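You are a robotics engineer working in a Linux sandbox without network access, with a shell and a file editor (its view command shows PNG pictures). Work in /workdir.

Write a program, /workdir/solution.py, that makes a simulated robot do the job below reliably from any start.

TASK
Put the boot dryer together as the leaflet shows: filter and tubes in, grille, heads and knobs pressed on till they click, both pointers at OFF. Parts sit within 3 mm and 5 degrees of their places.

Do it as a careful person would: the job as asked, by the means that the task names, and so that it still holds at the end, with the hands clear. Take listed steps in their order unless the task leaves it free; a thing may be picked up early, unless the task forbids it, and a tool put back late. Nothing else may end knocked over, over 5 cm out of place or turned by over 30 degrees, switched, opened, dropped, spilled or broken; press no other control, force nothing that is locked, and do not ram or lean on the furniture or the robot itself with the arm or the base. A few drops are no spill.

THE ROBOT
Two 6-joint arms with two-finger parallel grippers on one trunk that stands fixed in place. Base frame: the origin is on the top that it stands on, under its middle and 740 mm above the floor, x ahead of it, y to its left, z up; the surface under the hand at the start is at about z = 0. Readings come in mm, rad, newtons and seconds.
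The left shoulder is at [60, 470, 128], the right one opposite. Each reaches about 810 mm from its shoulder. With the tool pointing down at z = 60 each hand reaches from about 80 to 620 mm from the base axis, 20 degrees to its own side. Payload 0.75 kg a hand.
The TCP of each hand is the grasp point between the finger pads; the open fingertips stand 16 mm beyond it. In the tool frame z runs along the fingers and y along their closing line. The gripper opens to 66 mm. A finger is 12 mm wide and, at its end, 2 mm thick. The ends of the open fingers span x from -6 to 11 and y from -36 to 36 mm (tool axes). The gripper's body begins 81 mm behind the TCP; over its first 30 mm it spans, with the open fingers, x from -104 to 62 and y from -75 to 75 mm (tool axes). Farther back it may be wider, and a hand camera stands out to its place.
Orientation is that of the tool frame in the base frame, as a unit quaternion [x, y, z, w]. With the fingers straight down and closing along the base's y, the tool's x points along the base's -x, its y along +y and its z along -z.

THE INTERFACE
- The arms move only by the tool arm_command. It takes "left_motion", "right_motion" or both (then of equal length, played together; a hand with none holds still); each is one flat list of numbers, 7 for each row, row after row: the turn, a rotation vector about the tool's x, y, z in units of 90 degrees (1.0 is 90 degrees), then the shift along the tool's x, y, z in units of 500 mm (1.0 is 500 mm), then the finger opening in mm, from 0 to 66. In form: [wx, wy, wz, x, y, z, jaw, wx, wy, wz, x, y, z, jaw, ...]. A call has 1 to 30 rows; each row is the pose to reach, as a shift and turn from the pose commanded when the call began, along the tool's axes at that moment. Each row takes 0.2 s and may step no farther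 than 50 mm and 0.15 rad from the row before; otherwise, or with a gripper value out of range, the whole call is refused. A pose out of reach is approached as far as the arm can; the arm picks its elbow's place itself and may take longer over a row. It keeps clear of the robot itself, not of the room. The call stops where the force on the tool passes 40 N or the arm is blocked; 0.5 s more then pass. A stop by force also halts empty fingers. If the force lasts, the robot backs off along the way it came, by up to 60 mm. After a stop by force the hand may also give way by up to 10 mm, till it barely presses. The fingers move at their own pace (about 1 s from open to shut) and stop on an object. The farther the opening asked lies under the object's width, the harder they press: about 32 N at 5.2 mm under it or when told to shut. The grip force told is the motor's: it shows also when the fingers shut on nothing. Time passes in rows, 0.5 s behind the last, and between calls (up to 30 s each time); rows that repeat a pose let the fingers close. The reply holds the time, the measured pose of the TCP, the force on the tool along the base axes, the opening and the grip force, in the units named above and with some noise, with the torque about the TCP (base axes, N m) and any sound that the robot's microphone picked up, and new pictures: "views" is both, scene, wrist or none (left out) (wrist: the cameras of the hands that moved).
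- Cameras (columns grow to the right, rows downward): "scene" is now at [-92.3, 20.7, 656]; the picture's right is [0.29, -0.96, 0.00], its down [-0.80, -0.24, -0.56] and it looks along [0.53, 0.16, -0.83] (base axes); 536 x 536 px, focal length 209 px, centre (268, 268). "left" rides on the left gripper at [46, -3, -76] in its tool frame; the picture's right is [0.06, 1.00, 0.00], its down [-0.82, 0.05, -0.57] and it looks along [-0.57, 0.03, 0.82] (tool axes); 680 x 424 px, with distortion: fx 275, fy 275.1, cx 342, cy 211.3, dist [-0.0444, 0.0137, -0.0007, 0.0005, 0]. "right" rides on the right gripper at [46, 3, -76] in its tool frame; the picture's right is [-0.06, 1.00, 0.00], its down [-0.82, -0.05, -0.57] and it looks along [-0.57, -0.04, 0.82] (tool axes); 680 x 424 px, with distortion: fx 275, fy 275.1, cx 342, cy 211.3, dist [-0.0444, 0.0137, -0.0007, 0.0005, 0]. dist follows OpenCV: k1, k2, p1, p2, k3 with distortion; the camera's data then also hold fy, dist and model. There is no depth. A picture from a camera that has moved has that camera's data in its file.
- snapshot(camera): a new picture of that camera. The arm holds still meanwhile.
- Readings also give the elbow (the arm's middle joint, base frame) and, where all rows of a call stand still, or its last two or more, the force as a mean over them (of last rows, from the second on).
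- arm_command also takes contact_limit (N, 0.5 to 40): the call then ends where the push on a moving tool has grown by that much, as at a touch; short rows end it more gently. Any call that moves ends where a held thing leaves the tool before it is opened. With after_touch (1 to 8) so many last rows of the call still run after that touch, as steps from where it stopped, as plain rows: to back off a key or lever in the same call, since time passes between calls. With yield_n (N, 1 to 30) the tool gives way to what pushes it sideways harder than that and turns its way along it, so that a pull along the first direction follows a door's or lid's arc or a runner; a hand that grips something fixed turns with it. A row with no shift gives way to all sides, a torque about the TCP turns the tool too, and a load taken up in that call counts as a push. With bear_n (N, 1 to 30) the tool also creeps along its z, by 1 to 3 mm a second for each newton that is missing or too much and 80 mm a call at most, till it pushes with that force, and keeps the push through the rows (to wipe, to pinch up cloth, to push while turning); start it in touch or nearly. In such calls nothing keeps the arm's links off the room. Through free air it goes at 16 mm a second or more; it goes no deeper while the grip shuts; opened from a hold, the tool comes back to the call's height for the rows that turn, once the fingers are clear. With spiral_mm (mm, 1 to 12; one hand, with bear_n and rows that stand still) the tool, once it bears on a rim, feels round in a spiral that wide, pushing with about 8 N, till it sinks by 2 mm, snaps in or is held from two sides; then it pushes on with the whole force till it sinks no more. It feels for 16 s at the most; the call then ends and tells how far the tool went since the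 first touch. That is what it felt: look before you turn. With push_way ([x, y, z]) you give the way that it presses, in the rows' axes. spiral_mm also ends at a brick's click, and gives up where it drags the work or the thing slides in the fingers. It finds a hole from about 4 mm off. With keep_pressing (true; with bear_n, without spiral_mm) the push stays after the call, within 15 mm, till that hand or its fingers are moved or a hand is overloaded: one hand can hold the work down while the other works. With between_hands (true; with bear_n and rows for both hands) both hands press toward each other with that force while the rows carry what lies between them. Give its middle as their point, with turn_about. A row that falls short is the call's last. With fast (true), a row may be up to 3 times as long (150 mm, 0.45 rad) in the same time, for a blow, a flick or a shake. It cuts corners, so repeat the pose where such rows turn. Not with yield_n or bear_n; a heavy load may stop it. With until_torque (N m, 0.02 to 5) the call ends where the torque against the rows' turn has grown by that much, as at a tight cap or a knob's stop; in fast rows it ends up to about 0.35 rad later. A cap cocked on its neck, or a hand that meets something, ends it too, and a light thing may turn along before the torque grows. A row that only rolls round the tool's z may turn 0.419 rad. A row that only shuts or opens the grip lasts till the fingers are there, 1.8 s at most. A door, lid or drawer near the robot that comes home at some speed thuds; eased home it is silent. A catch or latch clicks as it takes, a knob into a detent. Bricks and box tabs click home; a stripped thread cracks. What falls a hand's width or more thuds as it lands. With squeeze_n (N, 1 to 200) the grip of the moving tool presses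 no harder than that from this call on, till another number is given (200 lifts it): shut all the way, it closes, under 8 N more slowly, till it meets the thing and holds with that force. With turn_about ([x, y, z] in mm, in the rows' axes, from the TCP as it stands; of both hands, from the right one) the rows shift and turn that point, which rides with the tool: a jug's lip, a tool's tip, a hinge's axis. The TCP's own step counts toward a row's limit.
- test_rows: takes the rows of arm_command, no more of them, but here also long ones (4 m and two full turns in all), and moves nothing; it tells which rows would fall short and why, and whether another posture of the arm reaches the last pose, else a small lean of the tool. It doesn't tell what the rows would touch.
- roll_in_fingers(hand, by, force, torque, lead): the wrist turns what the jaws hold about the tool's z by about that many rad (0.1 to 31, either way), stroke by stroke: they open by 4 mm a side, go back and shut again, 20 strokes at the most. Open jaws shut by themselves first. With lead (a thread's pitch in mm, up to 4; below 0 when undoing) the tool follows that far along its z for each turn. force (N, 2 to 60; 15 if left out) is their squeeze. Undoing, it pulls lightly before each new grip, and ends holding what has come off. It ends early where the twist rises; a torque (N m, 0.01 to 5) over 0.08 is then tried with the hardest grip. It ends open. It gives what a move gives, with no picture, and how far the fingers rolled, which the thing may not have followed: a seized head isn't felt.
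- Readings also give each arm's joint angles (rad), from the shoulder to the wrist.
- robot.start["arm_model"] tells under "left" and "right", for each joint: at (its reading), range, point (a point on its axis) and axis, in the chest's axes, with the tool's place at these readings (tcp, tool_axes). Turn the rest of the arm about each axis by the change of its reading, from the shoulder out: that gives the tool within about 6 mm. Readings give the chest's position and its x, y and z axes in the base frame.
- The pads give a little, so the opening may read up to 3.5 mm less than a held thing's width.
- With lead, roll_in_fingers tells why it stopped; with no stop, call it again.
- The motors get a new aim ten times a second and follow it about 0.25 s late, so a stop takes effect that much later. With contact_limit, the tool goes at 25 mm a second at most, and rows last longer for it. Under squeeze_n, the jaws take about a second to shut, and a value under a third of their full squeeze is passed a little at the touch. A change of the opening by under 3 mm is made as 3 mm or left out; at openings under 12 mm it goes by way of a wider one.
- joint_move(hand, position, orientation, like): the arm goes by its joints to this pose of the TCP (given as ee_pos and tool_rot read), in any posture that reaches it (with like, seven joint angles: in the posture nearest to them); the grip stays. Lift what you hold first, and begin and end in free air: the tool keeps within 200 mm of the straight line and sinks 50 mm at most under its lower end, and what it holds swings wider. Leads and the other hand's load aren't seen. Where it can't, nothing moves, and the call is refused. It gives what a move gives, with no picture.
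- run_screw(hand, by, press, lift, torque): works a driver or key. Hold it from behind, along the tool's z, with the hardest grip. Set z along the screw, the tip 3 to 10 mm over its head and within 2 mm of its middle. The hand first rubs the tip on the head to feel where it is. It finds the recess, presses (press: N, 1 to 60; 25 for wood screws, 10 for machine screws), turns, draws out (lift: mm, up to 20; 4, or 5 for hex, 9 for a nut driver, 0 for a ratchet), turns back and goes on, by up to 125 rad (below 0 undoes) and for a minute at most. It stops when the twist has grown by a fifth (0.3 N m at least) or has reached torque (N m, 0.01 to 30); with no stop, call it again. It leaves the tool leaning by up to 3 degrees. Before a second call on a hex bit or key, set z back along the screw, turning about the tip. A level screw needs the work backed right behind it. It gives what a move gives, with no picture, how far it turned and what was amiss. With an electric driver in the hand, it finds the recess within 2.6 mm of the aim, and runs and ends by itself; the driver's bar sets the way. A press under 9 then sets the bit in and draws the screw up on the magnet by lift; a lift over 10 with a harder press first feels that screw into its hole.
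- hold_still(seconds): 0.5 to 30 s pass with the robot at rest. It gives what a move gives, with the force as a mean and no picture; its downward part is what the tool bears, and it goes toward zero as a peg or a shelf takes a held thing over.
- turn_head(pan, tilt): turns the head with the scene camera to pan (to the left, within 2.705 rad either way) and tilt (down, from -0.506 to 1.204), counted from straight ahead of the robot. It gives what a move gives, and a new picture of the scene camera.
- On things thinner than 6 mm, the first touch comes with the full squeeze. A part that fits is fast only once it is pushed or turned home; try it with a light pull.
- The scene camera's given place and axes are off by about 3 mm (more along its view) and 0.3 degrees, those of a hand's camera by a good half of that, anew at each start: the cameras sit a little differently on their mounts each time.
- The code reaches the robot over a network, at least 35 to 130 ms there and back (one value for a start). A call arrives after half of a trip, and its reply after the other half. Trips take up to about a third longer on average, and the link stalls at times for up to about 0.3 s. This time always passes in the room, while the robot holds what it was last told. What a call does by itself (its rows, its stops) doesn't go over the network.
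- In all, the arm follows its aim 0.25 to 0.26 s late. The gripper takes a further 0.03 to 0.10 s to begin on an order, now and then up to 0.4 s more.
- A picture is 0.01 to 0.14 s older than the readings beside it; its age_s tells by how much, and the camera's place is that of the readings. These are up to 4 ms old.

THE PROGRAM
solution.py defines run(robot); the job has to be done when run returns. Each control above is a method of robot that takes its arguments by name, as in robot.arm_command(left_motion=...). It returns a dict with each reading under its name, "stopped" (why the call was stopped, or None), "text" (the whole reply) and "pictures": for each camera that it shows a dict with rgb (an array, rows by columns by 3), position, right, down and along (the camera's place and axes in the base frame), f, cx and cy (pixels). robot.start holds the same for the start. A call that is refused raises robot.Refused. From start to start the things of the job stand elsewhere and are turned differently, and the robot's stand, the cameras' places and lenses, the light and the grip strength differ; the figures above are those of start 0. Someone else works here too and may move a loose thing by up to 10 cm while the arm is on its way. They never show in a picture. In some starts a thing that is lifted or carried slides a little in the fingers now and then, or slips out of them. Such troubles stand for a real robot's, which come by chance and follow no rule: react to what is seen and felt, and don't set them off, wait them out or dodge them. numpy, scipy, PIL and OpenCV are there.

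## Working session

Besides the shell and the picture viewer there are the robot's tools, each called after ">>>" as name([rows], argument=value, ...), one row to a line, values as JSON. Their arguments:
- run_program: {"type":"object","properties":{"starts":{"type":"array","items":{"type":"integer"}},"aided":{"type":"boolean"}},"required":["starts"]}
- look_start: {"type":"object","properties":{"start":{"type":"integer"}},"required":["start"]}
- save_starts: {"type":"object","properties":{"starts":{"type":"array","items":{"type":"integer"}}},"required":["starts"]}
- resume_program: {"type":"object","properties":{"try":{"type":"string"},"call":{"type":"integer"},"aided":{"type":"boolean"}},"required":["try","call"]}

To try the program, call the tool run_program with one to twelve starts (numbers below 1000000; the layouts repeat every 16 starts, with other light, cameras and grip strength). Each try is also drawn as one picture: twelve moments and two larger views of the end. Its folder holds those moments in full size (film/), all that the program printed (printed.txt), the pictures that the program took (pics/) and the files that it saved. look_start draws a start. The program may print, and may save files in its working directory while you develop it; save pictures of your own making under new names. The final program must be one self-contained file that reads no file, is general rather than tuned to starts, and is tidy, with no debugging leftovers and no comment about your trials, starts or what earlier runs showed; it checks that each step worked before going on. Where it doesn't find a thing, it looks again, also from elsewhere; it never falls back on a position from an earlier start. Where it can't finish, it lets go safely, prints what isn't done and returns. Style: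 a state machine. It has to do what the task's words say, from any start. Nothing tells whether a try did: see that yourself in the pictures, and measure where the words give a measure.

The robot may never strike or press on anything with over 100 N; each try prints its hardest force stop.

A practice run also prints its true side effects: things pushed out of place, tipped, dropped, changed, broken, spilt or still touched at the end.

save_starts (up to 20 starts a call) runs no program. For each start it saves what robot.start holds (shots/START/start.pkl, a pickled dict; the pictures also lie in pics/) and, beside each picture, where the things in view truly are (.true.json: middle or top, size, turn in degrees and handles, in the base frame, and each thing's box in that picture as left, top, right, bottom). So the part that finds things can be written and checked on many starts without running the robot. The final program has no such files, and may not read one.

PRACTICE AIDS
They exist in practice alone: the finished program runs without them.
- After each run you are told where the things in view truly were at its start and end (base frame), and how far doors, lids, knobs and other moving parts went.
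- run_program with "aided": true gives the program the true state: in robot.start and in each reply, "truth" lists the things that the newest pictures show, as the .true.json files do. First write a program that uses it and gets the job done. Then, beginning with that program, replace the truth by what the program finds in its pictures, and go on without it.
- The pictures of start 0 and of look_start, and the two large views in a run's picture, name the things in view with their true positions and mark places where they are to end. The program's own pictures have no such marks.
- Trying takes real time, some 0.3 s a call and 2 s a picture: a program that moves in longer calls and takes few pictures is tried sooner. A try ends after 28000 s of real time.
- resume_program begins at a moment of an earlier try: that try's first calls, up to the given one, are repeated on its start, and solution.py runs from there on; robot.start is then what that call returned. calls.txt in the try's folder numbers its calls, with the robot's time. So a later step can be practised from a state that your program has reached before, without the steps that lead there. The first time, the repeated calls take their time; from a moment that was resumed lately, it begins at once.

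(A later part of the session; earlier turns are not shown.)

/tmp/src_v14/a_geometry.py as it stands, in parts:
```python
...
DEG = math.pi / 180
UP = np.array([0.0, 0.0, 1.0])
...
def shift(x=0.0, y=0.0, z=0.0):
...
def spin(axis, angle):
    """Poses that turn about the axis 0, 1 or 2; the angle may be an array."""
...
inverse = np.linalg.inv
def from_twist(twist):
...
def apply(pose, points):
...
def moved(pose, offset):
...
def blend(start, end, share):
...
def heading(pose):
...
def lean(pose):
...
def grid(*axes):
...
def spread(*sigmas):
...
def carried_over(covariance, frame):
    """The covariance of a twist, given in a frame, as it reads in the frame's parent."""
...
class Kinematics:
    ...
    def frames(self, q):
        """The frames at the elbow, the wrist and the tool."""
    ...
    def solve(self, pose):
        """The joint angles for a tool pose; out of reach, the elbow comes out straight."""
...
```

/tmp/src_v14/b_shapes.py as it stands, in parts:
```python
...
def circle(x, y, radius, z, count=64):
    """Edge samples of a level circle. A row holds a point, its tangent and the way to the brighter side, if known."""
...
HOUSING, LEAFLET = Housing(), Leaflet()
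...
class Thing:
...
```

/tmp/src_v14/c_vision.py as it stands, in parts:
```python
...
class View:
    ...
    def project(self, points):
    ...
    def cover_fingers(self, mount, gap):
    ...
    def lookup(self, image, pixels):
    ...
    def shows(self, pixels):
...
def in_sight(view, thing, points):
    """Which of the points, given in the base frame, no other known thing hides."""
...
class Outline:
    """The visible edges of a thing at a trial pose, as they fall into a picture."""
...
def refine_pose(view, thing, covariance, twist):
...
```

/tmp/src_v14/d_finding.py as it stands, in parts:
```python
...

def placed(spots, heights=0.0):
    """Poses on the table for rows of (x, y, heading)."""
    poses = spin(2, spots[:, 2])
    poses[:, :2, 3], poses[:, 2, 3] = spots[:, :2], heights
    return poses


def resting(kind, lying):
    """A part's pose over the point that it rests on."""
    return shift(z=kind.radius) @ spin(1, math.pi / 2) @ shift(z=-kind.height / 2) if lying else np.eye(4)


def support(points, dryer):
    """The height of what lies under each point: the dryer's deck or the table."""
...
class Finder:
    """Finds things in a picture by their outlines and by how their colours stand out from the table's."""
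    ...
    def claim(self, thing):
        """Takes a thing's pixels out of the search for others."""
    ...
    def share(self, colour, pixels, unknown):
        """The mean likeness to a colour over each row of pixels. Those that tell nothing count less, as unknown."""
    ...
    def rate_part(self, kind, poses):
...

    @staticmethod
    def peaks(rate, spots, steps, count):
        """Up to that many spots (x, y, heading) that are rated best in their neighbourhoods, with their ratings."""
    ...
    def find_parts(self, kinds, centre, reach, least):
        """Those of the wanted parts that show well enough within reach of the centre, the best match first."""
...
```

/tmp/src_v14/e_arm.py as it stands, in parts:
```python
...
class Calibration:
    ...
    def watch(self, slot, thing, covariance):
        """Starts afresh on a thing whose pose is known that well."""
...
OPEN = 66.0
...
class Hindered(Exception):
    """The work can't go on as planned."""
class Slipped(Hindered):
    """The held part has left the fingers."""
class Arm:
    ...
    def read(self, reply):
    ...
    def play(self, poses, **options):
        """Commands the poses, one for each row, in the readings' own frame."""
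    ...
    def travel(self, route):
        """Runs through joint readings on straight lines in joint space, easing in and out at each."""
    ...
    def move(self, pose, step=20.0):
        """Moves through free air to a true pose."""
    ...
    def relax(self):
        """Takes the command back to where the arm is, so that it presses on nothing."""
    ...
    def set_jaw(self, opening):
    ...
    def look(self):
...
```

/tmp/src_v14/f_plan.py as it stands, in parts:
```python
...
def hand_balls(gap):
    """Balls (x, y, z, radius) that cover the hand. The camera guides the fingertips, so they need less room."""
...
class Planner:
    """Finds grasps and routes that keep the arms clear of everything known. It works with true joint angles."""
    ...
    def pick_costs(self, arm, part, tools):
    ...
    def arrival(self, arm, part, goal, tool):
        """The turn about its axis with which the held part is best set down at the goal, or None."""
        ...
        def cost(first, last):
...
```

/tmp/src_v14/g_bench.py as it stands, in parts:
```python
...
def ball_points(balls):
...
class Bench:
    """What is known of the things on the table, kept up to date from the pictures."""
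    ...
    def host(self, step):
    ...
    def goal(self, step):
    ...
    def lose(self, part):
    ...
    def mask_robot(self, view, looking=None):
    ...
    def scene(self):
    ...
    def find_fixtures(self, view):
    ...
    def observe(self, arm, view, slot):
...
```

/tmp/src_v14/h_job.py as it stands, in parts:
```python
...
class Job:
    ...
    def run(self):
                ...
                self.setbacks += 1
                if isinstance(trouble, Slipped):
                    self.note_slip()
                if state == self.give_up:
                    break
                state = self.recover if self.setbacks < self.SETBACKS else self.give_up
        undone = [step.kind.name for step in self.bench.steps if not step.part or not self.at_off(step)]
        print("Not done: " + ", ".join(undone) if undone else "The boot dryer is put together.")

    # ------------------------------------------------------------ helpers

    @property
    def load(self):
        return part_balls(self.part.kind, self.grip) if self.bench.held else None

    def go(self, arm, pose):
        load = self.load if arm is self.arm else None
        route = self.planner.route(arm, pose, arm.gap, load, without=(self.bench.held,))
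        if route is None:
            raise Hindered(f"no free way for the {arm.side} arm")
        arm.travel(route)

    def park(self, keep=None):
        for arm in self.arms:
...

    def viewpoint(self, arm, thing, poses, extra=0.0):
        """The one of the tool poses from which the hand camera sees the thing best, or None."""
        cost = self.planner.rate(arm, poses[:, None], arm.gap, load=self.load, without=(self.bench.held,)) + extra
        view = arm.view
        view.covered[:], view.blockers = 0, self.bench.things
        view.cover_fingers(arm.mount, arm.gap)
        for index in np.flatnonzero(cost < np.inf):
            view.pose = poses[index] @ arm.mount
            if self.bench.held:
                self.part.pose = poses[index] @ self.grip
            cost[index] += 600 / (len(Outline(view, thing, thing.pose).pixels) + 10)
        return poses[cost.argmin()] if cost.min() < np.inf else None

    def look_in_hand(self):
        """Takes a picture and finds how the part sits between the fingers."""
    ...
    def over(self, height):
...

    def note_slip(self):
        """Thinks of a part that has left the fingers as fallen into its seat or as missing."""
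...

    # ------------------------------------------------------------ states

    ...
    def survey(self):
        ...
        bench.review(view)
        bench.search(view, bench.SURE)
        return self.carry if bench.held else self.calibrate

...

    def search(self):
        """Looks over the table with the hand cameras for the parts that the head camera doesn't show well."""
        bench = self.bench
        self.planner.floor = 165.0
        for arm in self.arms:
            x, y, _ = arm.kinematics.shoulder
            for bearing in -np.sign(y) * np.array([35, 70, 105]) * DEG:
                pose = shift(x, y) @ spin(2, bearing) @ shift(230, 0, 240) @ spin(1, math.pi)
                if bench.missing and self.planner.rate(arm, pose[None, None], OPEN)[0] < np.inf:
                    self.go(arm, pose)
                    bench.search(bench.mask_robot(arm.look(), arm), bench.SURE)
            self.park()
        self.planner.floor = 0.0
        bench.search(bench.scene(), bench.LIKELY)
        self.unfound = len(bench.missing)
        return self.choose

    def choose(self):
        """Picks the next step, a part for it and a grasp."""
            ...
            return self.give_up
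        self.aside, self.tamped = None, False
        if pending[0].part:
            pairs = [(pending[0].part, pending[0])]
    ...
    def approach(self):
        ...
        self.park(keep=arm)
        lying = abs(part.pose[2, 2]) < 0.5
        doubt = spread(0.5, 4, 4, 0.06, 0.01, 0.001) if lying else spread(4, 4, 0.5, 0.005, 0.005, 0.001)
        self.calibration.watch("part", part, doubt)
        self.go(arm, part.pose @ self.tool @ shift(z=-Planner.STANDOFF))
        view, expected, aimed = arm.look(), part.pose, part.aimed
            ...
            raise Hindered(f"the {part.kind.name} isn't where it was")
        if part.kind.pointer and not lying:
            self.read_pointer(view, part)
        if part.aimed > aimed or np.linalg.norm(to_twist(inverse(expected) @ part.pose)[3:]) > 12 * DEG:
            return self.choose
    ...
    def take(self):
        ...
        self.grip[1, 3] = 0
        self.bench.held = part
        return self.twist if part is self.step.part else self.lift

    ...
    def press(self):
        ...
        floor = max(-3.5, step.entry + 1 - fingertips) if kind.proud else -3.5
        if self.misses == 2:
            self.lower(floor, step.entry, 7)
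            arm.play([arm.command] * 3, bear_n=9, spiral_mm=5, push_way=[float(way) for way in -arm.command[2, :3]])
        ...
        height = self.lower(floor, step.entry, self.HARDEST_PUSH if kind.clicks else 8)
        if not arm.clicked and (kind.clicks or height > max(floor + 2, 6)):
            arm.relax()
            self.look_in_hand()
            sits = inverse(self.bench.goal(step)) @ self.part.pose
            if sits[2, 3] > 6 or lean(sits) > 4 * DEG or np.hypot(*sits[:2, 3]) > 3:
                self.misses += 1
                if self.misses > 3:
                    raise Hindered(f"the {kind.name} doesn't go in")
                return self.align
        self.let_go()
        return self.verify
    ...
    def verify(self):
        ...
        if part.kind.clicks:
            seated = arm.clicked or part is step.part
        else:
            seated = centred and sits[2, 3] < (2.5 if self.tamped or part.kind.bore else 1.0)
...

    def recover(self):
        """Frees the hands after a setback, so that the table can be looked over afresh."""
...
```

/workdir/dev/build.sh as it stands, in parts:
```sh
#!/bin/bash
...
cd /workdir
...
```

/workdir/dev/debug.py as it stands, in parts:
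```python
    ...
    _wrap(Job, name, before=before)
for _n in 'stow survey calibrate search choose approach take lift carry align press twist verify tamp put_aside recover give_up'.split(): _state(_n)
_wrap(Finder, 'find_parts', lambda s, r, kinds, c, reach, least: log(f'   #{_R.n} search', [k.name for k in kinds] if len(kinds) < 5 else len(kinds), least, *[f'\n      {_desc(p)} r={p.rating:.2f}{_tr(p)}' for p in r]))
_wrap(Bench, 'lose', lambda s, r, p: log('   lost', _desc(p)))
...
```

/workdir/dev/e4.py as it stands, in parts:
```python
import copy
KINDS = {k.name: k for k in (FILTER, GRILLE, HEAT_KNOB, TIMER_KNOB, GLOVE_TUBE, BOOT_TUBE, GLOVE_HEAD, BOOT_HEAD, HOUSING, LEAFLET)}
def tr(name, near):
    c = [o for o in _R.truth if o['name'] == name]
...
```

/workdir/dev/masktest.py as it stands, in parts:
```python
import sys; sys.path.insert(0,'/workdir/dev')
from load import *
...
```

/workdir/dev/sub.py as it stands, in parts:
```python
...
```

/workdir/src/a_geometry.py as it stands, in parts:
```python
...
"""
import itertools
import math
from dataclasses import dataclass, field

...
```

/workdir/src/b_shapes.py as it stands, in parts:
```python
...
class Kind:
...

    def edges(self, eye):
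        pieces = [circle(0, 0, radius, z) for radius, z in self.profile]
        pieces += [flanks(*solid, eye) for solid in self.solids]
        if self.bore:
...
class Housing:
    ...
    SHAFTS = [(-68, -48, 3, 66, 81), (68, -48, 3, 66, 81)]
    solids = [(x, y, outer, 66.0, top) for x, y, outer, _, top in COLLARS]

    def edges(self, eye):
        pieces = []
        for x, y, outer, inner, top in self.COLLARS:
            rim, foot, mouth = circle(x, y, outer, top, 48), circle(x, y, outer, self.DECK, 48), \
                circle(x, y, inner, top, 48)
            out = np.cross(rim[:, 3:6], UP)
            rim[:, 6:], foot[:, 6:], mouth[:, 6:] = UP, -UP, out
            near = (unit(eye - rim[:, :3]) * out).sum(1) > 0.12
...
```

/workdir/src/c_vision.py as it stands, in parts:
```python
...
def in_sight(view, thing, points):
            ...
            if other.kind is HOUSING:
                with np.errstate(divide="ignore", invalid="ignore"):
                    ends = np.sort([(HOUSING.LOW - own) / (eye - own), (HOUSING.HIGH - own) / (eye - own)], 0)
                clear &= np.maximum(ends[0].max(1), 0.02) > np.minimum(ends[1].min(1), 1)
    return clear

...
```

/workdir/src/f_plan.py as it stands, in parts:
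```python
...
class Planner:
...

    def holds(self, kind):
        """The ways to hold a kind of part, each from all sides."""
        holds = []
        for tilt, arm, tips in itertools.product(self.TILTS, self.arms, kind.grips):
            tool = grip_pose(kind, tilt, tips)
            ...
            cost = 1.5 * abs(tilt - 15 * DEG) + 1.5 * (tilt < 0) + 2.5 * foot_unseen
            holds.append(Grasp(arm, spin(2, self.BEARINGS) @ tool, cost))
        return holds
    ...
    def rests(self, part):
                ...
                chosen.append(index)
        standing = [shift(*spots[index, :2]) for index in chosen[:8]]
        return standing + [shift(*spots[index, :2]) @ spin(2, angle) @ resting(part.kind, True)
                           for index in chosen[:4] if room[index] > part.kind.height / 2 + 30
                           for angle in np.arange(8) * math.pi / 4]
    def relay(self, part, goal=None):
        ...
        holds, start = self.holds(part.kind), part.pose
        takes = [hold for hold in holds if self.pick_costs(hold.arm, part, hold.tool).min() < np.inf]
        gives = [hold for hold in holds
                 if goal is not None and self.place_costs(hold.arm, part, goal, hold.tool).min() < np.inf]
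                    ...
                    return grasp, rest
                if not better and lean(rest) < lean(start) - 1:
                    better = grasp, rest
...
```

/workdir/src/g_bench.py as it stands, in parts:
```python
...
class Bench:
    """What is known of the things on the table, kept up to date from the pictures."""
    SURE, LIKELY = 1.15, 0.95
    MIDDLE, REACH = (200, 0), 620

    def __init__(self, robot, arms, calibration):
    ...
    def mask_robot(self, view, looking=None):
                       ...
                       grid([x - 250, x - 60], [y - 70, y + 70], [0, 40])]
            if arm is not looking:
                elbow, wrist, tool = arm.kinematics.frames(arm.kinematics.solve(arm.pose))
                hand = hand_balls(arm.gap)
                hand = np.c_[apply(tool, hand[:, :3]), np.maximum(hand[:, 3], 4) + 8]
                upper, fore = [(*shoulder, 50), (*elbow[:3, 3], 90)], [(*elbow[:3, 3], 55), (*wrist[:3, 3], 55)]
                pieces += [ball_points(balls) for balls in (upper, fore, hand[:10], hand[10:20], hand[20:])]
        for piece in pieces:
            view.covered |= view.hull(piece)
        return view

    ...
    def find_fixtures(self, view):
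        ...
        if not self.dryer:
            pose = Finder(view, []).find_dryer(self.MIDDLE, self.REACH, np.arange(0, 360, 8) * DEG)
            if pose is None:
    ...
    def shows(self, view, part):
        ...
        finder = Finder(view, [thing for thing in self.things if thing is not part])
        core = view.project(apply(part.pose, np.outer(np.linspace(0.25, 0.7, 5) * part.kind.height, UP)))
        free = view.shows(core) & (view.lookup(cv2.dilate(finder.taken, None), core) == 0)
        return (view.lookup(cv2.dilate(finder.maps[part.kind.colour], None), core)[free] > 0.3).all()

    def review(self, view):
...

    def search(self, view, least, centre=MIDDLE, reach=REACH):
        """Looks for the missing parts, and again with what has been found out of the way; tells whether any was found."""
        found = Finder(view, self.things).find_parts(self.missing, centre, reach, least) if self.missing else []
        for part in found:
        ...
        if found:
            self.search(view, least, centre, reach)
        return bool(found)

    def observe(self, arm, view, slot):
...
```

```bash
cd /workdir
cat > /tmp/e.py <<'E'
import sys; sys.path.insert(0,'/workdir/dev')
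from sub import sub
sub('b', '''    def edges(self, eye):
        pieces = [circle(0, 0, radius, z) for radius, z in self.profile]
''', '''    @property
    def middle(self):
        return shift(z=self.height / 2)

    @property
    def flip(self):
        """The turn that sets the part on its head."""
        return shift(z=self.height) @ spin(0, math.pi)

    def edges(self, eye):
        pieces = [circle(0, 0, radius, z) for radius, z in self.profile]
''')
sub('b', '''    solids = [(x, y, outer, 66.0, top) for x, y, outer, _, top in COLLARS]

''', '''    solids = [(x, y, outer, 66.0, top) for x, y, outer, _, top in COLLARS]

    def hides(self, points, eye):
        """Which of the points lie in the box or behind it."""
        with np.errstate(divide="ignore", invalid="ignore"):
            ends = np.sort([(self.LOW - points) / (eye - points), (self.HIGH - points) / (eye - points)], 0)
        return np.maximum(ends[0].max(-1), 0.02) <= np.minimum(ends[1].min(-1), 1)

''')
sub('c', '''                with np.errstate(divide="ignore", invalid="ignore"):
                    ends = np.sort([(HOUSING.LOW - own) / (eye - own), (HOUSING.HIGH - own) / (eye - own)], 0)
                clear &= np.maximum(ends[0].max(1), 0.02) > np.minimum(ends[1].min(1), 1)
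''', '''                clear &= ~HOUSING.hides(own, eye)
''')
s = open('/workdir/src/d_finding.py').read()
head = s[:s.index('    @staticmethod\n    def peaks')]
tail = '''    def sharpness(self, points):
        """The pixels to a millimetre with which each point shows; none where it is hidden."""
        view, eye, local = self.view, self.view.pose[:3, 3], inverse(self.dryer.pose)
        pixels = view.project(points)
        free = view.shows(pixels) & (view.lookup(self.taken, pixels) == 0)
        free[free] = ~HOUSING.hides(apply(local, points[free]), apply(local, eye))
        return free * view.focal[0] / np.linalg.norm(points - eye, axis=-1)

    def best_pose(self, rate, places, headings, least):
        spots = (places[:, None] + np.outer(headings, (0, 0, 0, 1, 0))).reshape(-1, 5)
        spot, rating = max(peaks(lambda spots: rate(placed(spots)), spots, (16, 16, 0, 8 * DEG, 0), 6),
                           key=lambda peak: peak[1], default=(None, 0))
        return placed(spot[None])[0] if rating > least else None

    def find_dryer(self, centre, reach, headings):
        """The dryer's pose, or None."""
        places = spots_round(centre, reach, 16)
        grey = self.share("grey", self.view.project(places[:, None, :3] + HOUSING.DECK * UP), 0) > 0.3
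        pose = self.best_pose(self.rate_dryer, places[grey], headings, 0.4)
        if pose is not None:
            fit = fit_thing(self.view, Thing(HOUSING, pose), spread(5, 5, 0.1, 0.001, 0.001, 0.025))
            if fit and fit.matched > 0.55:
                return pose @ from_twist(fit.twist)
        return None

    def find_leaflet(self, centre, reach):
        """The leaflet's pose, or None."""
        return self.best_pose(self.rate_leaflet, spots_round(centre, reach, 16), np.arange(0, 360, 8) * DEG, 0.68)


class PartSearch:
    """Finds parts that stand or lie on the table or the deck. Several pictures also show parts that lean."""
    MIDDLE, REACH = (200, 0), 620

    def __init__(self, views, known):
        self.finders = [Finder(view, known) for view in views]

    def pooled(self, points, value):
        """For each row of points, the mean of value(finder, rows) over the pictures, by how sharply they show it."""
        total, weights = np.zeros(len(points)), np.full(len(points), 1e-6)
        for finder in self.finders:
            weight = finder.sharpness(points).mean(1)
            rows = np.flatnonzero(weight)
            if len(rows):
                total[rows] += weight[rows] * value(finder, rows)
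                weights += weight
        return total / weights

    def rate(self, kind, poses):
        return self.pooled(spine(kind, poses), lambda finder, rows: finder.rate_part(kind, poses[rows]))

    def edge_score(self, part):
        def score(finder, _):
            fit = refine_pose(finder.view, part, doubt_about(part, 2, 0.02), np.zeros(6))
            return fit.score if fit else 0

        return self.pooled(spine(part.kind, part.pose[None]), score)[0]

    def postures(self, kind):
        """For each way to rest: places of the part's middle, its turns (heading, pitch), search steps and a handicap."""
        places = spots_round(self.MIDDLE, self.REACH, 7)
        places[:, 2] = support(places[:, :3], self.finders[0].dryer)
        yield places + (0, 0, kind.height / 2, 0, 0), grid([0], [0]), (7, 7, 0, 0, 0), 0.0
        yield places + (0, 0, kind.radius, 0, 0), grid(np.arange(0, 180, 12), [90]), (7, 7, 0, 12 * DEG, 0), 0.05
        if len(self.finders) > 1:
            places = spots_round(self.MIDDLE, self.REACH, 12, np.arange(kind.radius, 150, 12))
            yield places, grid(np.arange(0, 360, 30), (30, 55, 78)), (10, 10, 10, 25 * DEG, 20 * DEG), 0.12

    def proposals(self, kind):
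        """Parts of a kind that may be there by their colour, each with the score of its edges."""
        def poses(spots):
            return placed(spots) @ inverse(kind.middle)

        for places, turns, steps, handicap in self.postures(kind):
            middles = places[:, None, :3]
            likeness = self.pooled(middles, lambda finder, rows: finder.share(
                kind.colour, finder.view.project(middles[rows]), 0))
            places = places[likeness > (0.6 if steps[2] else 0.3)]
            spots = (places[:, None] + np.c_[np.zeros((len(turns), 3)), turns * DEG]).reshape(-1, 5)
            for spot, _ in peaks(lambda spots: self.rate(kind, poses(spots)), spots, steps, 5):
                for pose in poses(spot[None]) @ np.array([np.eye(4), kind.flip]):
                    part = Thing(kind, pose)
                    yield part, self.edge_score(part) - handicap - 0.15 * (lean(pose) > 170 * DEG)

    def find(self, kinds, least):
        """Those of the wanted parts that show well enough, the best match first."""
        wanted, found = list(kinds), []
        trials = [trial for kind in dict.fromkeys(kinds) for trial in self.proposals(kind)]
        while trials:
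            ratings = [edges + self.rate(part.kind, part.pose[None])[0] for part, edges in trials]
            if max(ratings) < least:
                break
            part = trials[np.argmax(ratings)][0]
            part.rating = max(ratings)
            found.append(part)
            wanted.remove(part.kind)
            for finder in self.finders:
                finder.claim(part)
            trials = [trial for trial in trials if trial[0].kind in wanted]
        return found


'''
open('/workdir/src/d_finding.py', 'w').write(head + tail)
sub('d', '''def placed(spots, heights=0.0):
    """Poses on the table for rows of (x, y, heading)."""
    poses = spin(2, spots[:, 2])
    poses[:, :2, 3], poses[:, 2, 3] = spots[:, :2], heights
    return poses
''', '''def spots_round(centre, reach, step, heights=(0,)):
    """Spots (x, y, z, heading, pitch) within reach of the centre."""
    span = np.arange(-reach, reach + 1, step)
    spots = grid(span, span, heights, [0], [0])
    return spots[np.hypot(*spots.T[:2]) <= reach] + (*centre, 0, 0, 0)


def placed(spots):
    poses = spin(2, spots[:, 3]) @ spin(1, spots[:, 4])
    poses[:, :3, 3] = spots[:, :3]
    return poses


def peaks(rate, spots, steps, count):
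    """Up to that many spots that are rated best in their neighbourhoods, with their ratings."""
    if not len(spots):
        return
    ratings = np.concatenate([rate(batch) for batch in np.array_split(spots, 1 + len(spots) // 4000)])
    nudges = np.unique(grid(*[(-step, 0, step) for step in steps]), axis=0)
    for _ in range(count):
        if ratings.max() < 0.3:
            return
        near = np.hypot(*(spots[:, :2] - spots[ratings.argmax(), :2]).T) < 3 * steps[0]
        best = spots[near][np.argsort(-ratings[near])[:8]]
        ratings[near] = 0
        for scale in (0.6, 0.4, 0.25, 0.12):
            trials = best[:, None] + nudges * scale
            finer = rate(trials.reshape(-1, 5)).reshape(len(best), -1)
            best = trials[np.arange(len(best)), finer.argmax(1)]
        yield best[finer.max(1).argmax()], finer.max()


def spine(kind, poses):
    """Points along a part's axis."""
    return poses[..., None, :3, 3] + poses[..., None, :3, 2] * np.linspace(0.25, 0.7, 3)[:, None] * kind.height


def doubt_about(part, aside, turn):
    """The covariance of a part's pose. One that stands or lies flat can only slide and swing."""
    free = 1.0 if abs(math.sin(2 * lean(part.pose))) > 0.1 else 0.12
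    middle = shift(*(part.pose @ part.kind.middle)[:3, 3])
    return carried_over(spread(aside, aside, free * aside, free * turn, free * turn, turn), inverse(part.pose) @ middle)
''')
sub('d', '''def resting(kind, lying):
    """A part's pose over the point that it rests on."""
    return shift(z=kind.radius) @ spin(1, math.pi / 2) @ shift(z=-kind.height / 2) if lying else np.eye(4)


''', '')
sub('f', '''shift(*spots[index, :2]) @ spin(2, angle) @ resting(part.kind, True)''', '''shift(*spots[index, :2]) @ spin(2, angle) @ lying''')
sub('f', '''        standing = [shift(*spots[index, :2]) for index in chosen[:8]]
''', '''        standing = [shift(*spots[index, :2]) for index in chosen[:8]]
        lying = shift(z=part.kind.radius) @ spin(1, math.pi / 2) @ inverse(part.kind.middle)
''')
sub('f', '''    def holds(self, kind):
        """The ways to hold a kind of part, each from all sides."""
        holds = []
''', '''    def holds(self, kind, by_foot=False):
        """The ways to hold a kind of part, each from all sides."""
        holds, end = [], kind.flip if by_foot else np.eye(4)
''')
sub('f', '''spin(2, self.BEARINGS) @ tool, cost))''', '''end @ spin(2, self.BEARINGS) @ tool, cost))''')
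sub('f', '''        takes = [hold for hold in holds if self.pick_costs(hold.arm, part, hold.tool).min() < np.inf]
''', '''        takes = [hold for hold in holds + self.holds(part.kind, by_foot=True)
                 if self.pick_costs(hold.arm, part, hold.tool).min() < np.inf]
''')
sub('f', '''if not better and lean(rest) < lean(start) - 1:''', '''if not better and lean(rest) < lean(start) - 0.2:''')

sub('g', '''    SURE, LIKELY = 1.15, 0.95
    MIDDLE, REACH = (200, 0), 620
''', '''    SURE, LIKELY = 1.15, 0.95
''')
sub('g', '''Finder(view, []).find_dryer(self.MIDDLE, self.REACH, np''', '''Finder(view, []).find_dryer(PartSearch.MIDDLE, PartSearch.REACH, np''')
sub('g', '''            if arm is not looking:
                elbow, wrist, tool = arm.kinematics.frames(arm.kinematics.solve(arm.pose))
                hand = hand_balls(arm.gap)
                hand = np.c_[apply(tool, hand[:, :3]), np.maximum(hand[:, 3], 4) + 8]
                upper, fore = [(*shoulder, 50), (*elbow[:3, 3], 90)], [(*elbow[:3, 3], 55), (*wrist[:3, 3], 55)]
                pieces += [ball_points(balls) for balls in (upper, fore, hand[:10], hand[10:20], hand[20:])]
''', '''            elbow, wrist, tool = arm.kinematics.frames(arm.kinematics.solve(arm.pose))
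            pieces.append(ball_points([(*shoulder, 50), (*elbow[:3, 3], 90)]))
            if arm is not looking:
                hand = hand_balls(arm.gap)
                hand = np.c_[apply(tool, hand[:, :3]), np.maximum(hand[:, 3], 4) + 8]
                fore = [(*elbow[:3, 3], 55), (*wrist[:3, 3], 55)]
                pieces += [ball_points(balls) for balls in (fore, hand[:10], hand[10:20], hand[20:])]
''')
sub('g', '''        core = view.project(apply(part.pose, np.outer(np.linspace(0.25, 0.7, 5) * part.kind.height, UP)))
        free = view.shows(core) & (view.lookup(cv2.dilate(finder.taken, None), core) == 0)
        return (view.lookup(cv2.dilate(finder.maps[part.kind.colour], None), core)[free] > 0.3).all()
''', '''        finder.taken, core = cv2.dilate(finder.taken, None), spine(part.kind, part.pose)
        likeness = view.lookup(cv2.dilate(finder.maps[part.kind.colour], None), view.project(core))
        return (likeness[finder.sharpness(core) > 0] > 0.3).all()
''')
sub('g', '''    def search(self, view, least, centre=MIDDLE, reach=REACH):''', '''    def search(self, views, least):''')
sub('g', '''Finder(view, self.things).find_parts(self.missing, centre, reach, least) if''', '''PartSearch(views, self.things).find(self.missing, least) if''')
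sub('g', '''            self.search(view, least, centre, reach)
        return bool(found)
''', '''            self.search(views, least)
''')
sub('g', '''"""Looks for the missing parts, and again with what has been found out of the way; tells whether any was found."""''', '''"""Looks for the missing parts, and again with what has been found out of the way."""''')

sub('h', '''        bench.search(view, bench.SURE)
        return self.carry''', '''        if not self.arms[0].calibrated:
            bench.search([view], bench.SURE)
        return self.carry''')
s = open('/workdir/src/h_job.py').read()
a, b = s.index('    def search(self):'), s.index('    def choose(self):')
s = s[:a] + '''    def search(self):
        """Looks over the table with all cameras for the parts that are missing."""
        bench, views = self.bench, [self.bench.scene()]
        self.planner.floor = 280.0
        for arm in self.arms:
            for pose in self.lookouts(arm):
                self.go(arm, pose)
                view = arm.look()
                bench.observe(arm, view, "dryer")
                views.append(bench.mask_robot(view, arm))
            self.park()
        self.planner.floor = 0.0
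        for least in (bench.SURE, bench.LIKELY):
            bench.search(views, least)
        self.unfound = len(bench.missing)
        return self.choose

''' + s[b:]
open('/workdir/src/h_job.py', 'w').write(s)
sub('h', '''    def look_in_hand(self):''', '''    def lookouts(self, arm, count=4):
        """Tool poses from which the hand camera sees most of the table between them."""
        x, y, _ = arm.kinematics.shoulder
        draws = self.planner.random.uniform((0, 200, 305, -20, -160), (110, 620, 380, 50, 160), (1200, 5))
        poses = np.array([shift(x, y) @ spin(2, -np.sign(y) * bearing * DEG) @ shift(reach, 0, z)
                          @ spin(1, math.pi - tilt * DEG) @ spin(2, roll * DEG) for bearing, reach, z, tilt, roll in draws])
        poses = poses[self.planner.rate(arm, poses[:, None], OPEN) < 4.5][:150]
        spots = spots_round((280, 0.2 * y), 450, 30)[:, :3]
        spots[:, 2] = support(spots, self.bench.dryer) + 15
        sights = []
        for pose in poses:
            view = self.would_see(arm, pose)
            seen = view.shows(view.project(spots)) & in_sight(view, None, spots)
            sights.append(seen * np.minimum(1, 420 / np.linalg.norm(spots - view.pose[:3, 3], axis=1)))
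        chosen, covered = [], np.zeros(len(spots))
        for _ in range(min(count, len(poses))):
            chosen.append(np.maximum(sights, covered).sum(1).argmax())
            covered = np.maximum(covered, sights[chosen[-1]])
        return sorted(poses[chosen], key=lambda pose: arm.kinematics.solve(pose)[5])

    def look_in_hand(self):''')
sub('h', '''    def viewpoint(self, arm, thing, poses, extra=0.0):''', '''    def would_see(self, arm, pose):
        """The hand camera's view, without a picture, from a pose of the tool."""
        view = copy.copy(arm.view)
        view.pose, view.covered, view.blockers = pose @ arm.mount, np.zeros_like(view.covered), self.bench.things
        view.cover_fingers(arm.mount, arm.gap)
        return view

    def viewpoint(self, arm, thing, poses, extra=0.0):''')
sub('h', '''        view = arm.view
        view.covered[:], view.blockers = 0, self.bench.things
        view.cover_fingers(arm.mount, arm.gap)
        for index in np.flatnonzero(cost < np.inf):
            view.pose = poses[index] @ arm.mount
            if self.bench.held:
                self.part.pose = poses[index] @ self.grip
            cost[index] += 600 / (len(Outline(view, thing, thing.pose).pixels) + 10)
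''', '''        for index in np.flatnonzero(cost < np.inf):
            if self.bench.held:
                self.part.pose = poses[index] @ self.grip
            cost[index] += 600 / (len(Outline(self.would_see(arm, poses[index]), thing, thing.pose).pixels) + 10)
''')
sub('a', 'import itertools\n', 'import copy\nimport itertools\n')
sub('a', 'from dataclasses import dataclass, field', 'from dataclasses import dataclass')
sub('h', '''        lying = abs(part.pose[2, 2]) < 0.5
        doubt = spread(0.5, 4, 4, 0.06, 0.01, 0.001) if lying else spread(4, 4, 0.5, 0.005, 0.005, 0.001)
        self.calibration.watch("part", part, doubt)
''', '''        self.calibration.watch("part", part, doubt_about(part, 4, 0.06))
''')
sub('h', '''if part.kind.pointer and not lying:''', '''if part.kind.pointer and lean(part.pose) < 40 * DEG:''')
sub('/workdir/dev/debug.py', '''_wrap(Finder, 'find_parts', lambda s, r, kinds, c, reach, least:''', '''_wrap(PartSearch, 'find', lambda s, r, kinds, least:''')
E
python3 /tmp/e.py && dev/build.sh dev && cat dev/masktest.py | head -14 | cut -c1-200
```

```text
import sys; sys.path.insert(0,'/workdir/dev')
from load import *
m = core()
class FakeRobot:
    pass
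def arms_at(R, n):
    r = FakeRobot(); st = dict(R.log[0][2]); st['pictures'] = {c: R.picture(0, c)[1] for c in ('left','right','scene')}; r.start = st
    cal = m.Calibration(); arms = [m.Arm(r, s, cal) for s in ('left','right')]
    for a in arms: a.read(R.reply(n))
    return r, arms, cal
if __name__ == '__main__':
    R = Run(sys.argv[1]); out = []
    for n in map(int, sys.argv[2:]):
        r, arms, cal = arms_at(R, n)
```

```bash
cd /workdir && cat > dev/firsttest.py <<'E'
import sys, time; sys.path.insert(0,'/workdir/dev')
from showtest import *
from multiprocessing import Pool
def one(name):
    R = Run(name); n = next(i for i, l in enumerate(R.log) if l[0] == 'snapshot'); t0 = time.time()
    r, arms, cal = arms_at(R, n); b = m.Bench(r, arms, cal); v = b.mask_robot(R.view(m, n))
    if not b.find_fixtures(v): return name + ' no fixtures'
    t1 = time.time(); b.search([v], b.SURE); T = R.log[n][2]['truth']; line = ''
    for p in sorted(b.loose, key=lambda p: p.kind.name):
        c = (p.pose @ p.kind.middle)[:3, 3]; o = min((o for o in T if o['name'] == p.kind.name), key=lambda o: np.linalg.norm(o['centre'] - c), default=None)
        e = np.linalg.norm(o['centre'] - c) if o else -1
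        line += f" {p.kind.name[0]}{p.kind.name.split()[1][0]}{p.rating*100:.0f}" + (f'!{e:.0f}/{m.lean(p.pose)/m.DEG:.0f}' if e > 15 or e < 0 or abs(o['tilt'] - m.lean(p.pose) / m.DEG) > 20 else '')
    return f'{name}{line} missing {[k.name for k in b.missing]} t={t1-t0:.0f},{time.time()-t1:.0f}'
if __name__ == '__main__':
    cv2.setNumThreads(1)
    with Pool(2) as p:
        for l in p.imap(one, [os.path.basename(d) for a in sys.argv[1:] for d in sorted(glob.glob(f'/workdir/runs/{a}*'))]): print(l, flush=True)
E
OMP_NUM_THREADS=1 python3 dev/firsttest.py 010 013 014 2>&1 | tail -30
```

```text
010_start0 af170 bh140 bh118 bt135!19/0 bt128!19/0 fg159 gh172 gh165 gt120 gt118!16/0 hk157 tk145 missing [] t=3,6
010_start1 af155 bh162 bh161 bt141 bt136 fg138 gh155 gh153 gt123 hk158 tk152 missing ['glove tube'] t=4,5
010_start11 af163 bh160 bh158 bt140 bt139 fg157 gh166 gh161 gt122 gt125 hk153 tk156 missing [] t=3,6
010_start13 af156 bh165 bh160 bt139 bt138 fg147 gh164 gh162 gt145 gt134 hk154 tk161 missing [] t=4,4
010_start15 af156 bh162 bh151 bt135 fg129 gh164 gh157 gt137 gt122 hk150 tk156 missing ['boot tube'] t=3,4
010_start3 af159 bh159 bh156 bt145 bt138 fg131 gh165 gh163 gt139 gt138 hk164 tk158 missing [] t=4,4
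010_start4 af157 bh161 bh158 bt145 bt138 fg146 gh159 gh157 gt141 gt140 hk158 tk154 missing [] t=3,4
```

```bash
cd /workdir && cat > dev/looktest.py <<'E'
import sys, time; sys.path.insert(0,'/workdir/dev')
from showtest import *
out = []
for a in sys.argv[1:]:
    name, n = a.split(':'); R = Run(name); b, v = bench_at(R, int(n))
    J = m.Job.__new__(m.Job); J.bench = b; J.arms = b.arms; J.planner = m.Planner(b.arms, b.things); J.planner.floor = 280
    spots = m.grid(np.arange(-100, 700, 10), np.arange(-600, 600, 10), [0]); spots[:, 2] = m.support(spots, b.dryer) + 15
    count = np.zeros(len(spots))
    for arm in b.arms:
        t0 = time.time(); L = J.lookouts(arm); print(arm.side, f't={time.time()-t0:.1f}')
        for p in L:
            print('  ', p[:3, 3].round(), 'tilt', round(180 - m.lean(p) / m.DEG), 'q', arm.kinematics.solve(p))
            w = J.would_see(arm, p); count += w.shows(w.project(spots)) & m.in_sight(w, None, spots) & (np.linalg.norm(spots - w.pose[:3, 3], axis=1) < 650)
    img = np.array([(0, 0, 0), (0, 0, 255), (0, 200, 255), (0, 200, 0), (255, 200, 0)], np.uint8)[np.minimum(count, 4).astype(int)].reshape(80, 120, 3)[::-1, ::-1]
    out.append(cv2.resize(img, None, fx=4, fy=4, interpolation=cv2.INTER_NEAREST))
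cv2.imwrite('/tmp/a.png', np.hstack(out))
E
python3 dev/looktest.py 014_start26:283 013_start17:264
```

```text
left t=0.8
   [365. 381. 360.] tilt 20 q [ 0.28 -0.28  1.46  0.    1.62 -2.23]
   [-25.  95. 363.] tilt 15 q [ 1.79  0.01  1.12 -0.    1.75  1.77]
   [ 191. -112.  315.] tilt 41 q [ 1.35  0.44  0.82 -0.    1.17  2.46]
   [487. 178. 326.] tilt 34 q [0.6  0.2  1.09 0.   1.26 2.69]
right t=0.8
   [ 287. -413.  308.] tilt 13 q [ 0.24 -0.53  1.81 -0.    1.62 -2.  ]
   [  55. -172.  339.] tilt 0 q [ 1.59 -0.14  1.35 -0.    1.94 -1.69]
   [269.  37. 364.] tilt 44 q [1.18 0.24 0.98 0.   1.16 2.13]
   [429. -69. 332.] tilt 25 q [ 0.83  0.52  0.5  -0.    1.67  2.27]
left t=0.7
   [383. 415. 353.] tilt 1 q [ 0.17 -0.    1.14  0.    2.02 -1.15]
   [  7. 212. 349.] tilt 29 q [ 1.77 -0.57  1.76 -0.    1.45  2.03]
   [ 191. -112.  315.] tilt 41 q [ 1.35  0.44  0.82 -0.    1.17  2.46]
   [357. 163. 313.] tilt 8 q [0.8  0.19 1.04 0.   1.76 2.79]
right t=0.7
   [316. -40. 354.] tilt 49 q [ 1.03 -0.02  1.4   0.    0.9  -2.61]
   [ 408. -378.  349.] tilt 0 q [ 0.26  0.1   1.03  0.    2.01 -2.58]
   [  60. -254.  317.] tilt 15 q [ 1.57 -0.6   1.83 -0.    1.64  1.59]
   [ 455. -222.  322.] tilt 16 q [0.56 0.25 0.95 0.   1.66 2.51]
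```

```bash
cd /workdir && OMP_NUM_THREADS=1 python3 dev/firsttest.py 010_start7 010_start8 013 014_start24 014_start25 014_start26 2>&1 | tail -30
```

```text
010_start7 af158 bh161 bh156 bt138 bt136 fg148 gh159 gh156 gt141 gt133 hk145 tk153 missing [] t=3,4
```

View /tmp/a.png

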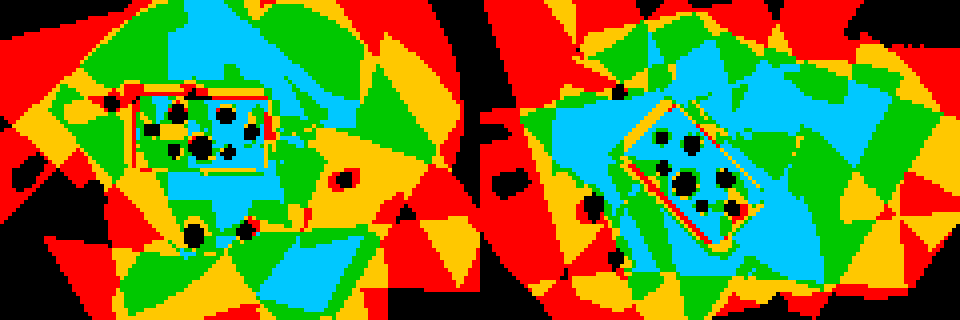

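```bash
cd /workdir && python3 - <<'E'
import sys; sys.path.insert(0,'/workdir/dev')
from sub import sub
sub('h', 'count=4):', 'count=5):')
sub('h', 'uniform((0, 200, 305, -20, -160), (110, 620, 380, 50, 160), (1200, 5))', 'uniform((-20, 200, 305, -20, -160), (105, 620, 380, 50, 160), (1500, 5))')
sub('h', '< 4.5][:150]', '< 4.5][:250]')
sub('h', '''spots = spots_round((280, 0.2 * y), 450, 30)[:, :3]
''', '''spots = spots_round((280, 0.45 * y), 420, 30)[:, :3]
        spots = spots[(spots[:, 0] > 0) & (spots[:, 0] < 620)]
''')
E
OMP_NUM_THREADS=1 python3 dev/firsttest.py 013 014_start24 014_start25 014_start26 2>&1 | tail -30;  python3 dev/looktest.py 014_start26:283 013_start17:264 | grep t=
```

```text
013_start16 af160 bh165 bh148 bt133 bt128 fg137 gh160 gh153 gt141 gt129 hk159 tk147 missing [] t=3,4
013_start17 af162 bh166 bh160 bt144 bt143 fg145 gh158 gh158 gt126 gt119 hk151 tk155 missing [] t=4,4
013_start18 af160 bh164 bh164 bt145 bt135 fg157 gh165 gh162 gt138 gt131 hk160 tk153 missing [] t=3,4
013_start19 af167 bh163 bh156 bt134 bt130 fg139 gh160 gh159 gt135 hk160 tk159 missing ['glove tube'] t=3,4
013_start20 af159 bh162 bh157 bt138 bt132 fg142 gh159 gh159 gt128 gt116 hk156 tk159 missing [] t=3,4
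013_start21 af161 bh160 bh156 bt135 bt133 fg125 gh163 gh163 gt136 gt129 hk161 tk149 missing [] t=3,4
013_start22 af164 bh162 bh156 bt133 bt130 fg146 gh167 gh164 gt116 gt115 hk153 tk161 missing [] t=3,4
013_start23 af162 bh163 bh160 bt145 bt144 fg143 gh152 gh150 gt148 gt138 hk146 tk153 missing [] t=4,4
014_start24 af161 bh155 bh150 bt132!23/0 bt120!18/90 fg153 gh165 gh165 gt129!16/0 gt115 hk157 tk151 missing [] t=3,6
014_start25 af157 bh154 bh148 bt142 bt135 fg153 gh163 gh156 gt149 gt133 hk152 tk154 missing [] t=3,3
014_start26 af155 bh158 bh157 bt139 bt124 fg134 gh161 gh159 gt137 gt130 hk153 tk148 missing [] t=3,4
left t=1.1
right t=1.1
left t=1.1
right t=1.1
```

View /tmp/a.png

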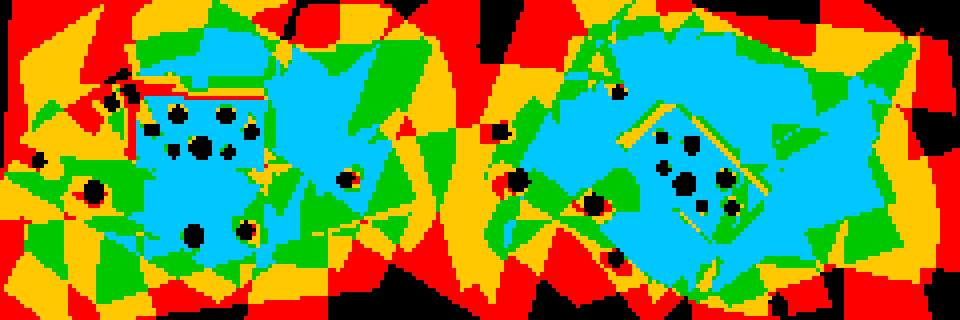

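```bash
cd /workdir && python3 - <<'E'
import sys; sys.path.insert(0,'/workdir/dev')
from sub import sub
sub('h', '''        if not arm.clicked and (kind.clicks or height > max(floor + 2, 6)):
            arm.relax()
            self.look_in_hand()
            sits = inverse(self.bench.goal(step)) @ self.part.pose
            if sits[2, 3] > 6 or lean(sits) > 4 * DEG or np.hypot(*sits[:2, 3]) > 3:
                self.misses += 1
                if self.misses > 3:
                    raise Hindered(f"the {kind.name} doesn't go in")
                return self.align
''', '''        if not arm.clicked and (kind.clicks or height > max(floor, 0) + 1.8):
            arm.relax()
            self.bench.observe(arm, self.look_in_hand(), self.host_slot)
            sits = inverse(self.bench.goal(step)) @ self.part.pose
            self.misses += 1
            if kind.bore and 1.5 < sits[2, 3] < 12 and self.misses < 5:
                return self.press
            if sits[2, 3] > 6 or lean(sits) > 4 * DEG or np.hypot(*sits[:2, 3]) > 3:
                if self.misses > 3:
                    raise Hindered(f"the {kind.name} doesn't go in")
                return self.align
''')
sub('h', '''        if self.misses == 2:
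''', '''        if self.misses == 2 and (self.arm.pose[2, 3] - self.over(0)[2, 3]) > step.entry:
''')
# slips near the seat
s = open('/workdir/src/h_job.py').read()
a, b = s.index('    def note_slip(self):'), s.index('    # ------------------------------------------------------------ states')
s = s[:a] + s[b:]
open('/workdir/src/h_job.py', 'w').write(s)
sub('h', '''                if isinstance(trouble, Slipped):
                    self.note_slip()
                if state == self.give_up:
                    break
                state = self.recover if self.setbacks < self.SETBACKS else self.give_up
''', '''                if state == self.give_up:
                    break
                if isinstance(trouble, Slipped):
                    state = self.follow_slip
                else:
                    state = self.recover if self.setbacks < self.SETBACKS else self.give_up
''')
sub('h', '''    def recover(self):''', '''    def follow_slip(self):
        """Looks at the seat if the part has left the fingers right over it; else the part counts as missing."""
        arm, part, bench = self.arm, self.part, self.bench
        bench.held, goal = None, bench.goal(self.step)
        if self.aside is None and self.turn is not None and np.hypot(*(arm.pose @ self.grip - goal)[:2, 3]) < 12:
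            part.pose = goal @ self.turn
            arm.set_jaw(OPEN)
            arm.move(arm.pose @ shift(z=-30))
            self.go(arm, self.over(0) @ shift(z=-Planner.STANDOFF))
            return self.verify
        bench.lose(part)
        return self.recover

    def recover(self):''')
sub('h', '''        self.aside, self.tamped = None, False
''', '''        self.aside, self.turn, self.tamped = None, None, False
''')
sub('h', '''        self.bench.held = part
        return self.twist''', '''        self.bench.held, arm.clicked = part, False
        return self.twist''')
sub('h', '''        if part.aimed > aimed or''', '''        for step in bench.steps:
            if step.kind is part.kind and part in bench.loose and not step.part and bench.host(step):
                sits = inverse(bench.goal(step)) @ part.pose
                if np.hypot(*sits[:2, 3]) < 3 and lean(sits) < 5 * DEG and abs(sits[2, 3]) < step.entry - 2:
                    self.step, arm.clicked = step, False
                    return self.verify
        if part.aimed > aimed or''')
sub('h', '''            seated = arm.clicked or part is step.part
''', '''            seated = arm.clicked or part is step.part or (self.tamped and centred and sits[2, 3] < 1.5)
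''')
E
cat > dev/sab.py <<'E'

# ================= drop test (development) =================
_dropped, _lift, _srng = set(), Job.lift, []
def lift(self):
    state = _lift(self)
    if not _srng: _srng.append(np.random.default_rng(int(abs(self.robot.start['left_ee_pos'][0] * 1000 + self.robot.start['right_ee_pos'][1] * 10)) + SAB_SEED))
    rng, arm, key = _srng[0], self.arm, self.bench.steps.index(self.step)
    if self.aside is not None or key in _dropped or self.part.kind.name not in SAB_KINDS: return state
    _dropped.add(key)
    self.turn = self.planner.arrival(arm, self.part, self.bench.goal(self.step), inverse(self.grip))
    route = self.turn is not None and self.planner.route(arm, self.over(self.step.entry + 25), arm.gap, self.load, without=(self.part,))
    if not route: return state
    poses = []; arm.play = poses.extend; arm.travel(route); del arm.play
    k = max(2, int(len(poses) * rng.uniform(0.2, 1.05))); arm.play(poses[:k]); angle = 0
    if rng.uniform() < SAB_TUMBLE:
        for a in rng.permutation([-80, -65, -50, 50, 65, 80]):
            for rise in (0, 40, 80):
                P = moved(arm.pose, rise * UP) @ spin(1, a * DEG)
                if not angle and self.planner.rate(arm, np.array([[blend(arm.pose, P, s) for s in (0.3, 0.6, 1)]]), arm.gap, load=self.load, without=(self.part,))[0] < np.inf:
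                    arm.move(P); angle = a
    arm.jaw = OPEN; arm.play([arm.command] * 3 if angle else (poses[k:k + 3] + [poses[min(k + 2, len(poses) - 1)]] * 3))
    print('DROP', self.part.kind.name, f'{k}/{len(poses)} angle {angle} from', (arm.pose @ self.grip)[:3, 3].round(), [(o['centre'], o['tilt']) for o in _R.truth if o['name'] == self.part.kind.name])
    raise Slipped('dropped')
Job.lift = lift
SAB_KINDS = 'air filter, filter grille, heat knob, timer knob, glove tube, boot tube, glove head, boot head'
SAB_SEED, SAB_TUMBLE = 0, 0.4
E
dev/build.sh dev dev/sab.py && sed -i "s/tamp put_aside recover give_up/tamp put_aside follow_slip recover give_up/" dev/debug.py && dev/build.sh dev dev/sab.py
```

```text
(no output)
```

```bash
cd /workdir && python3 - <<'E'
import sys; sys.path.insert(0,'/workdir/dev')
from sub import sub
sub('h', '''        if self.aside is None and self.turn is not None and np.hypot(*(arm.pose @ self.grip - goal)[:2, 3]) < 12:
            part.pose = goal @ self.turn
''', '''        hovered = inverse(goal) @ arm.pose @ self.grip
        if self.aside is None and np.hypot(*hovered[:2, 3]) < 12 and lean(hovered) < 15 * DEG:
            self.turn = spin(2, heading(hovered))
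            part.pose = goal @ self.turn
''')
sub('h', '''        self.aside, self.turn, self.tamped = None, None, False
''', '''        self.aside, self.tamped = None, False
''')
sub('h', 'if isinstance(trouble, Slipped):', 'if isinstance(trouble, Slipped) and self.bench.held:')
E
dev/build.sh dev dev/sab.py
```

```text
(no output)
```

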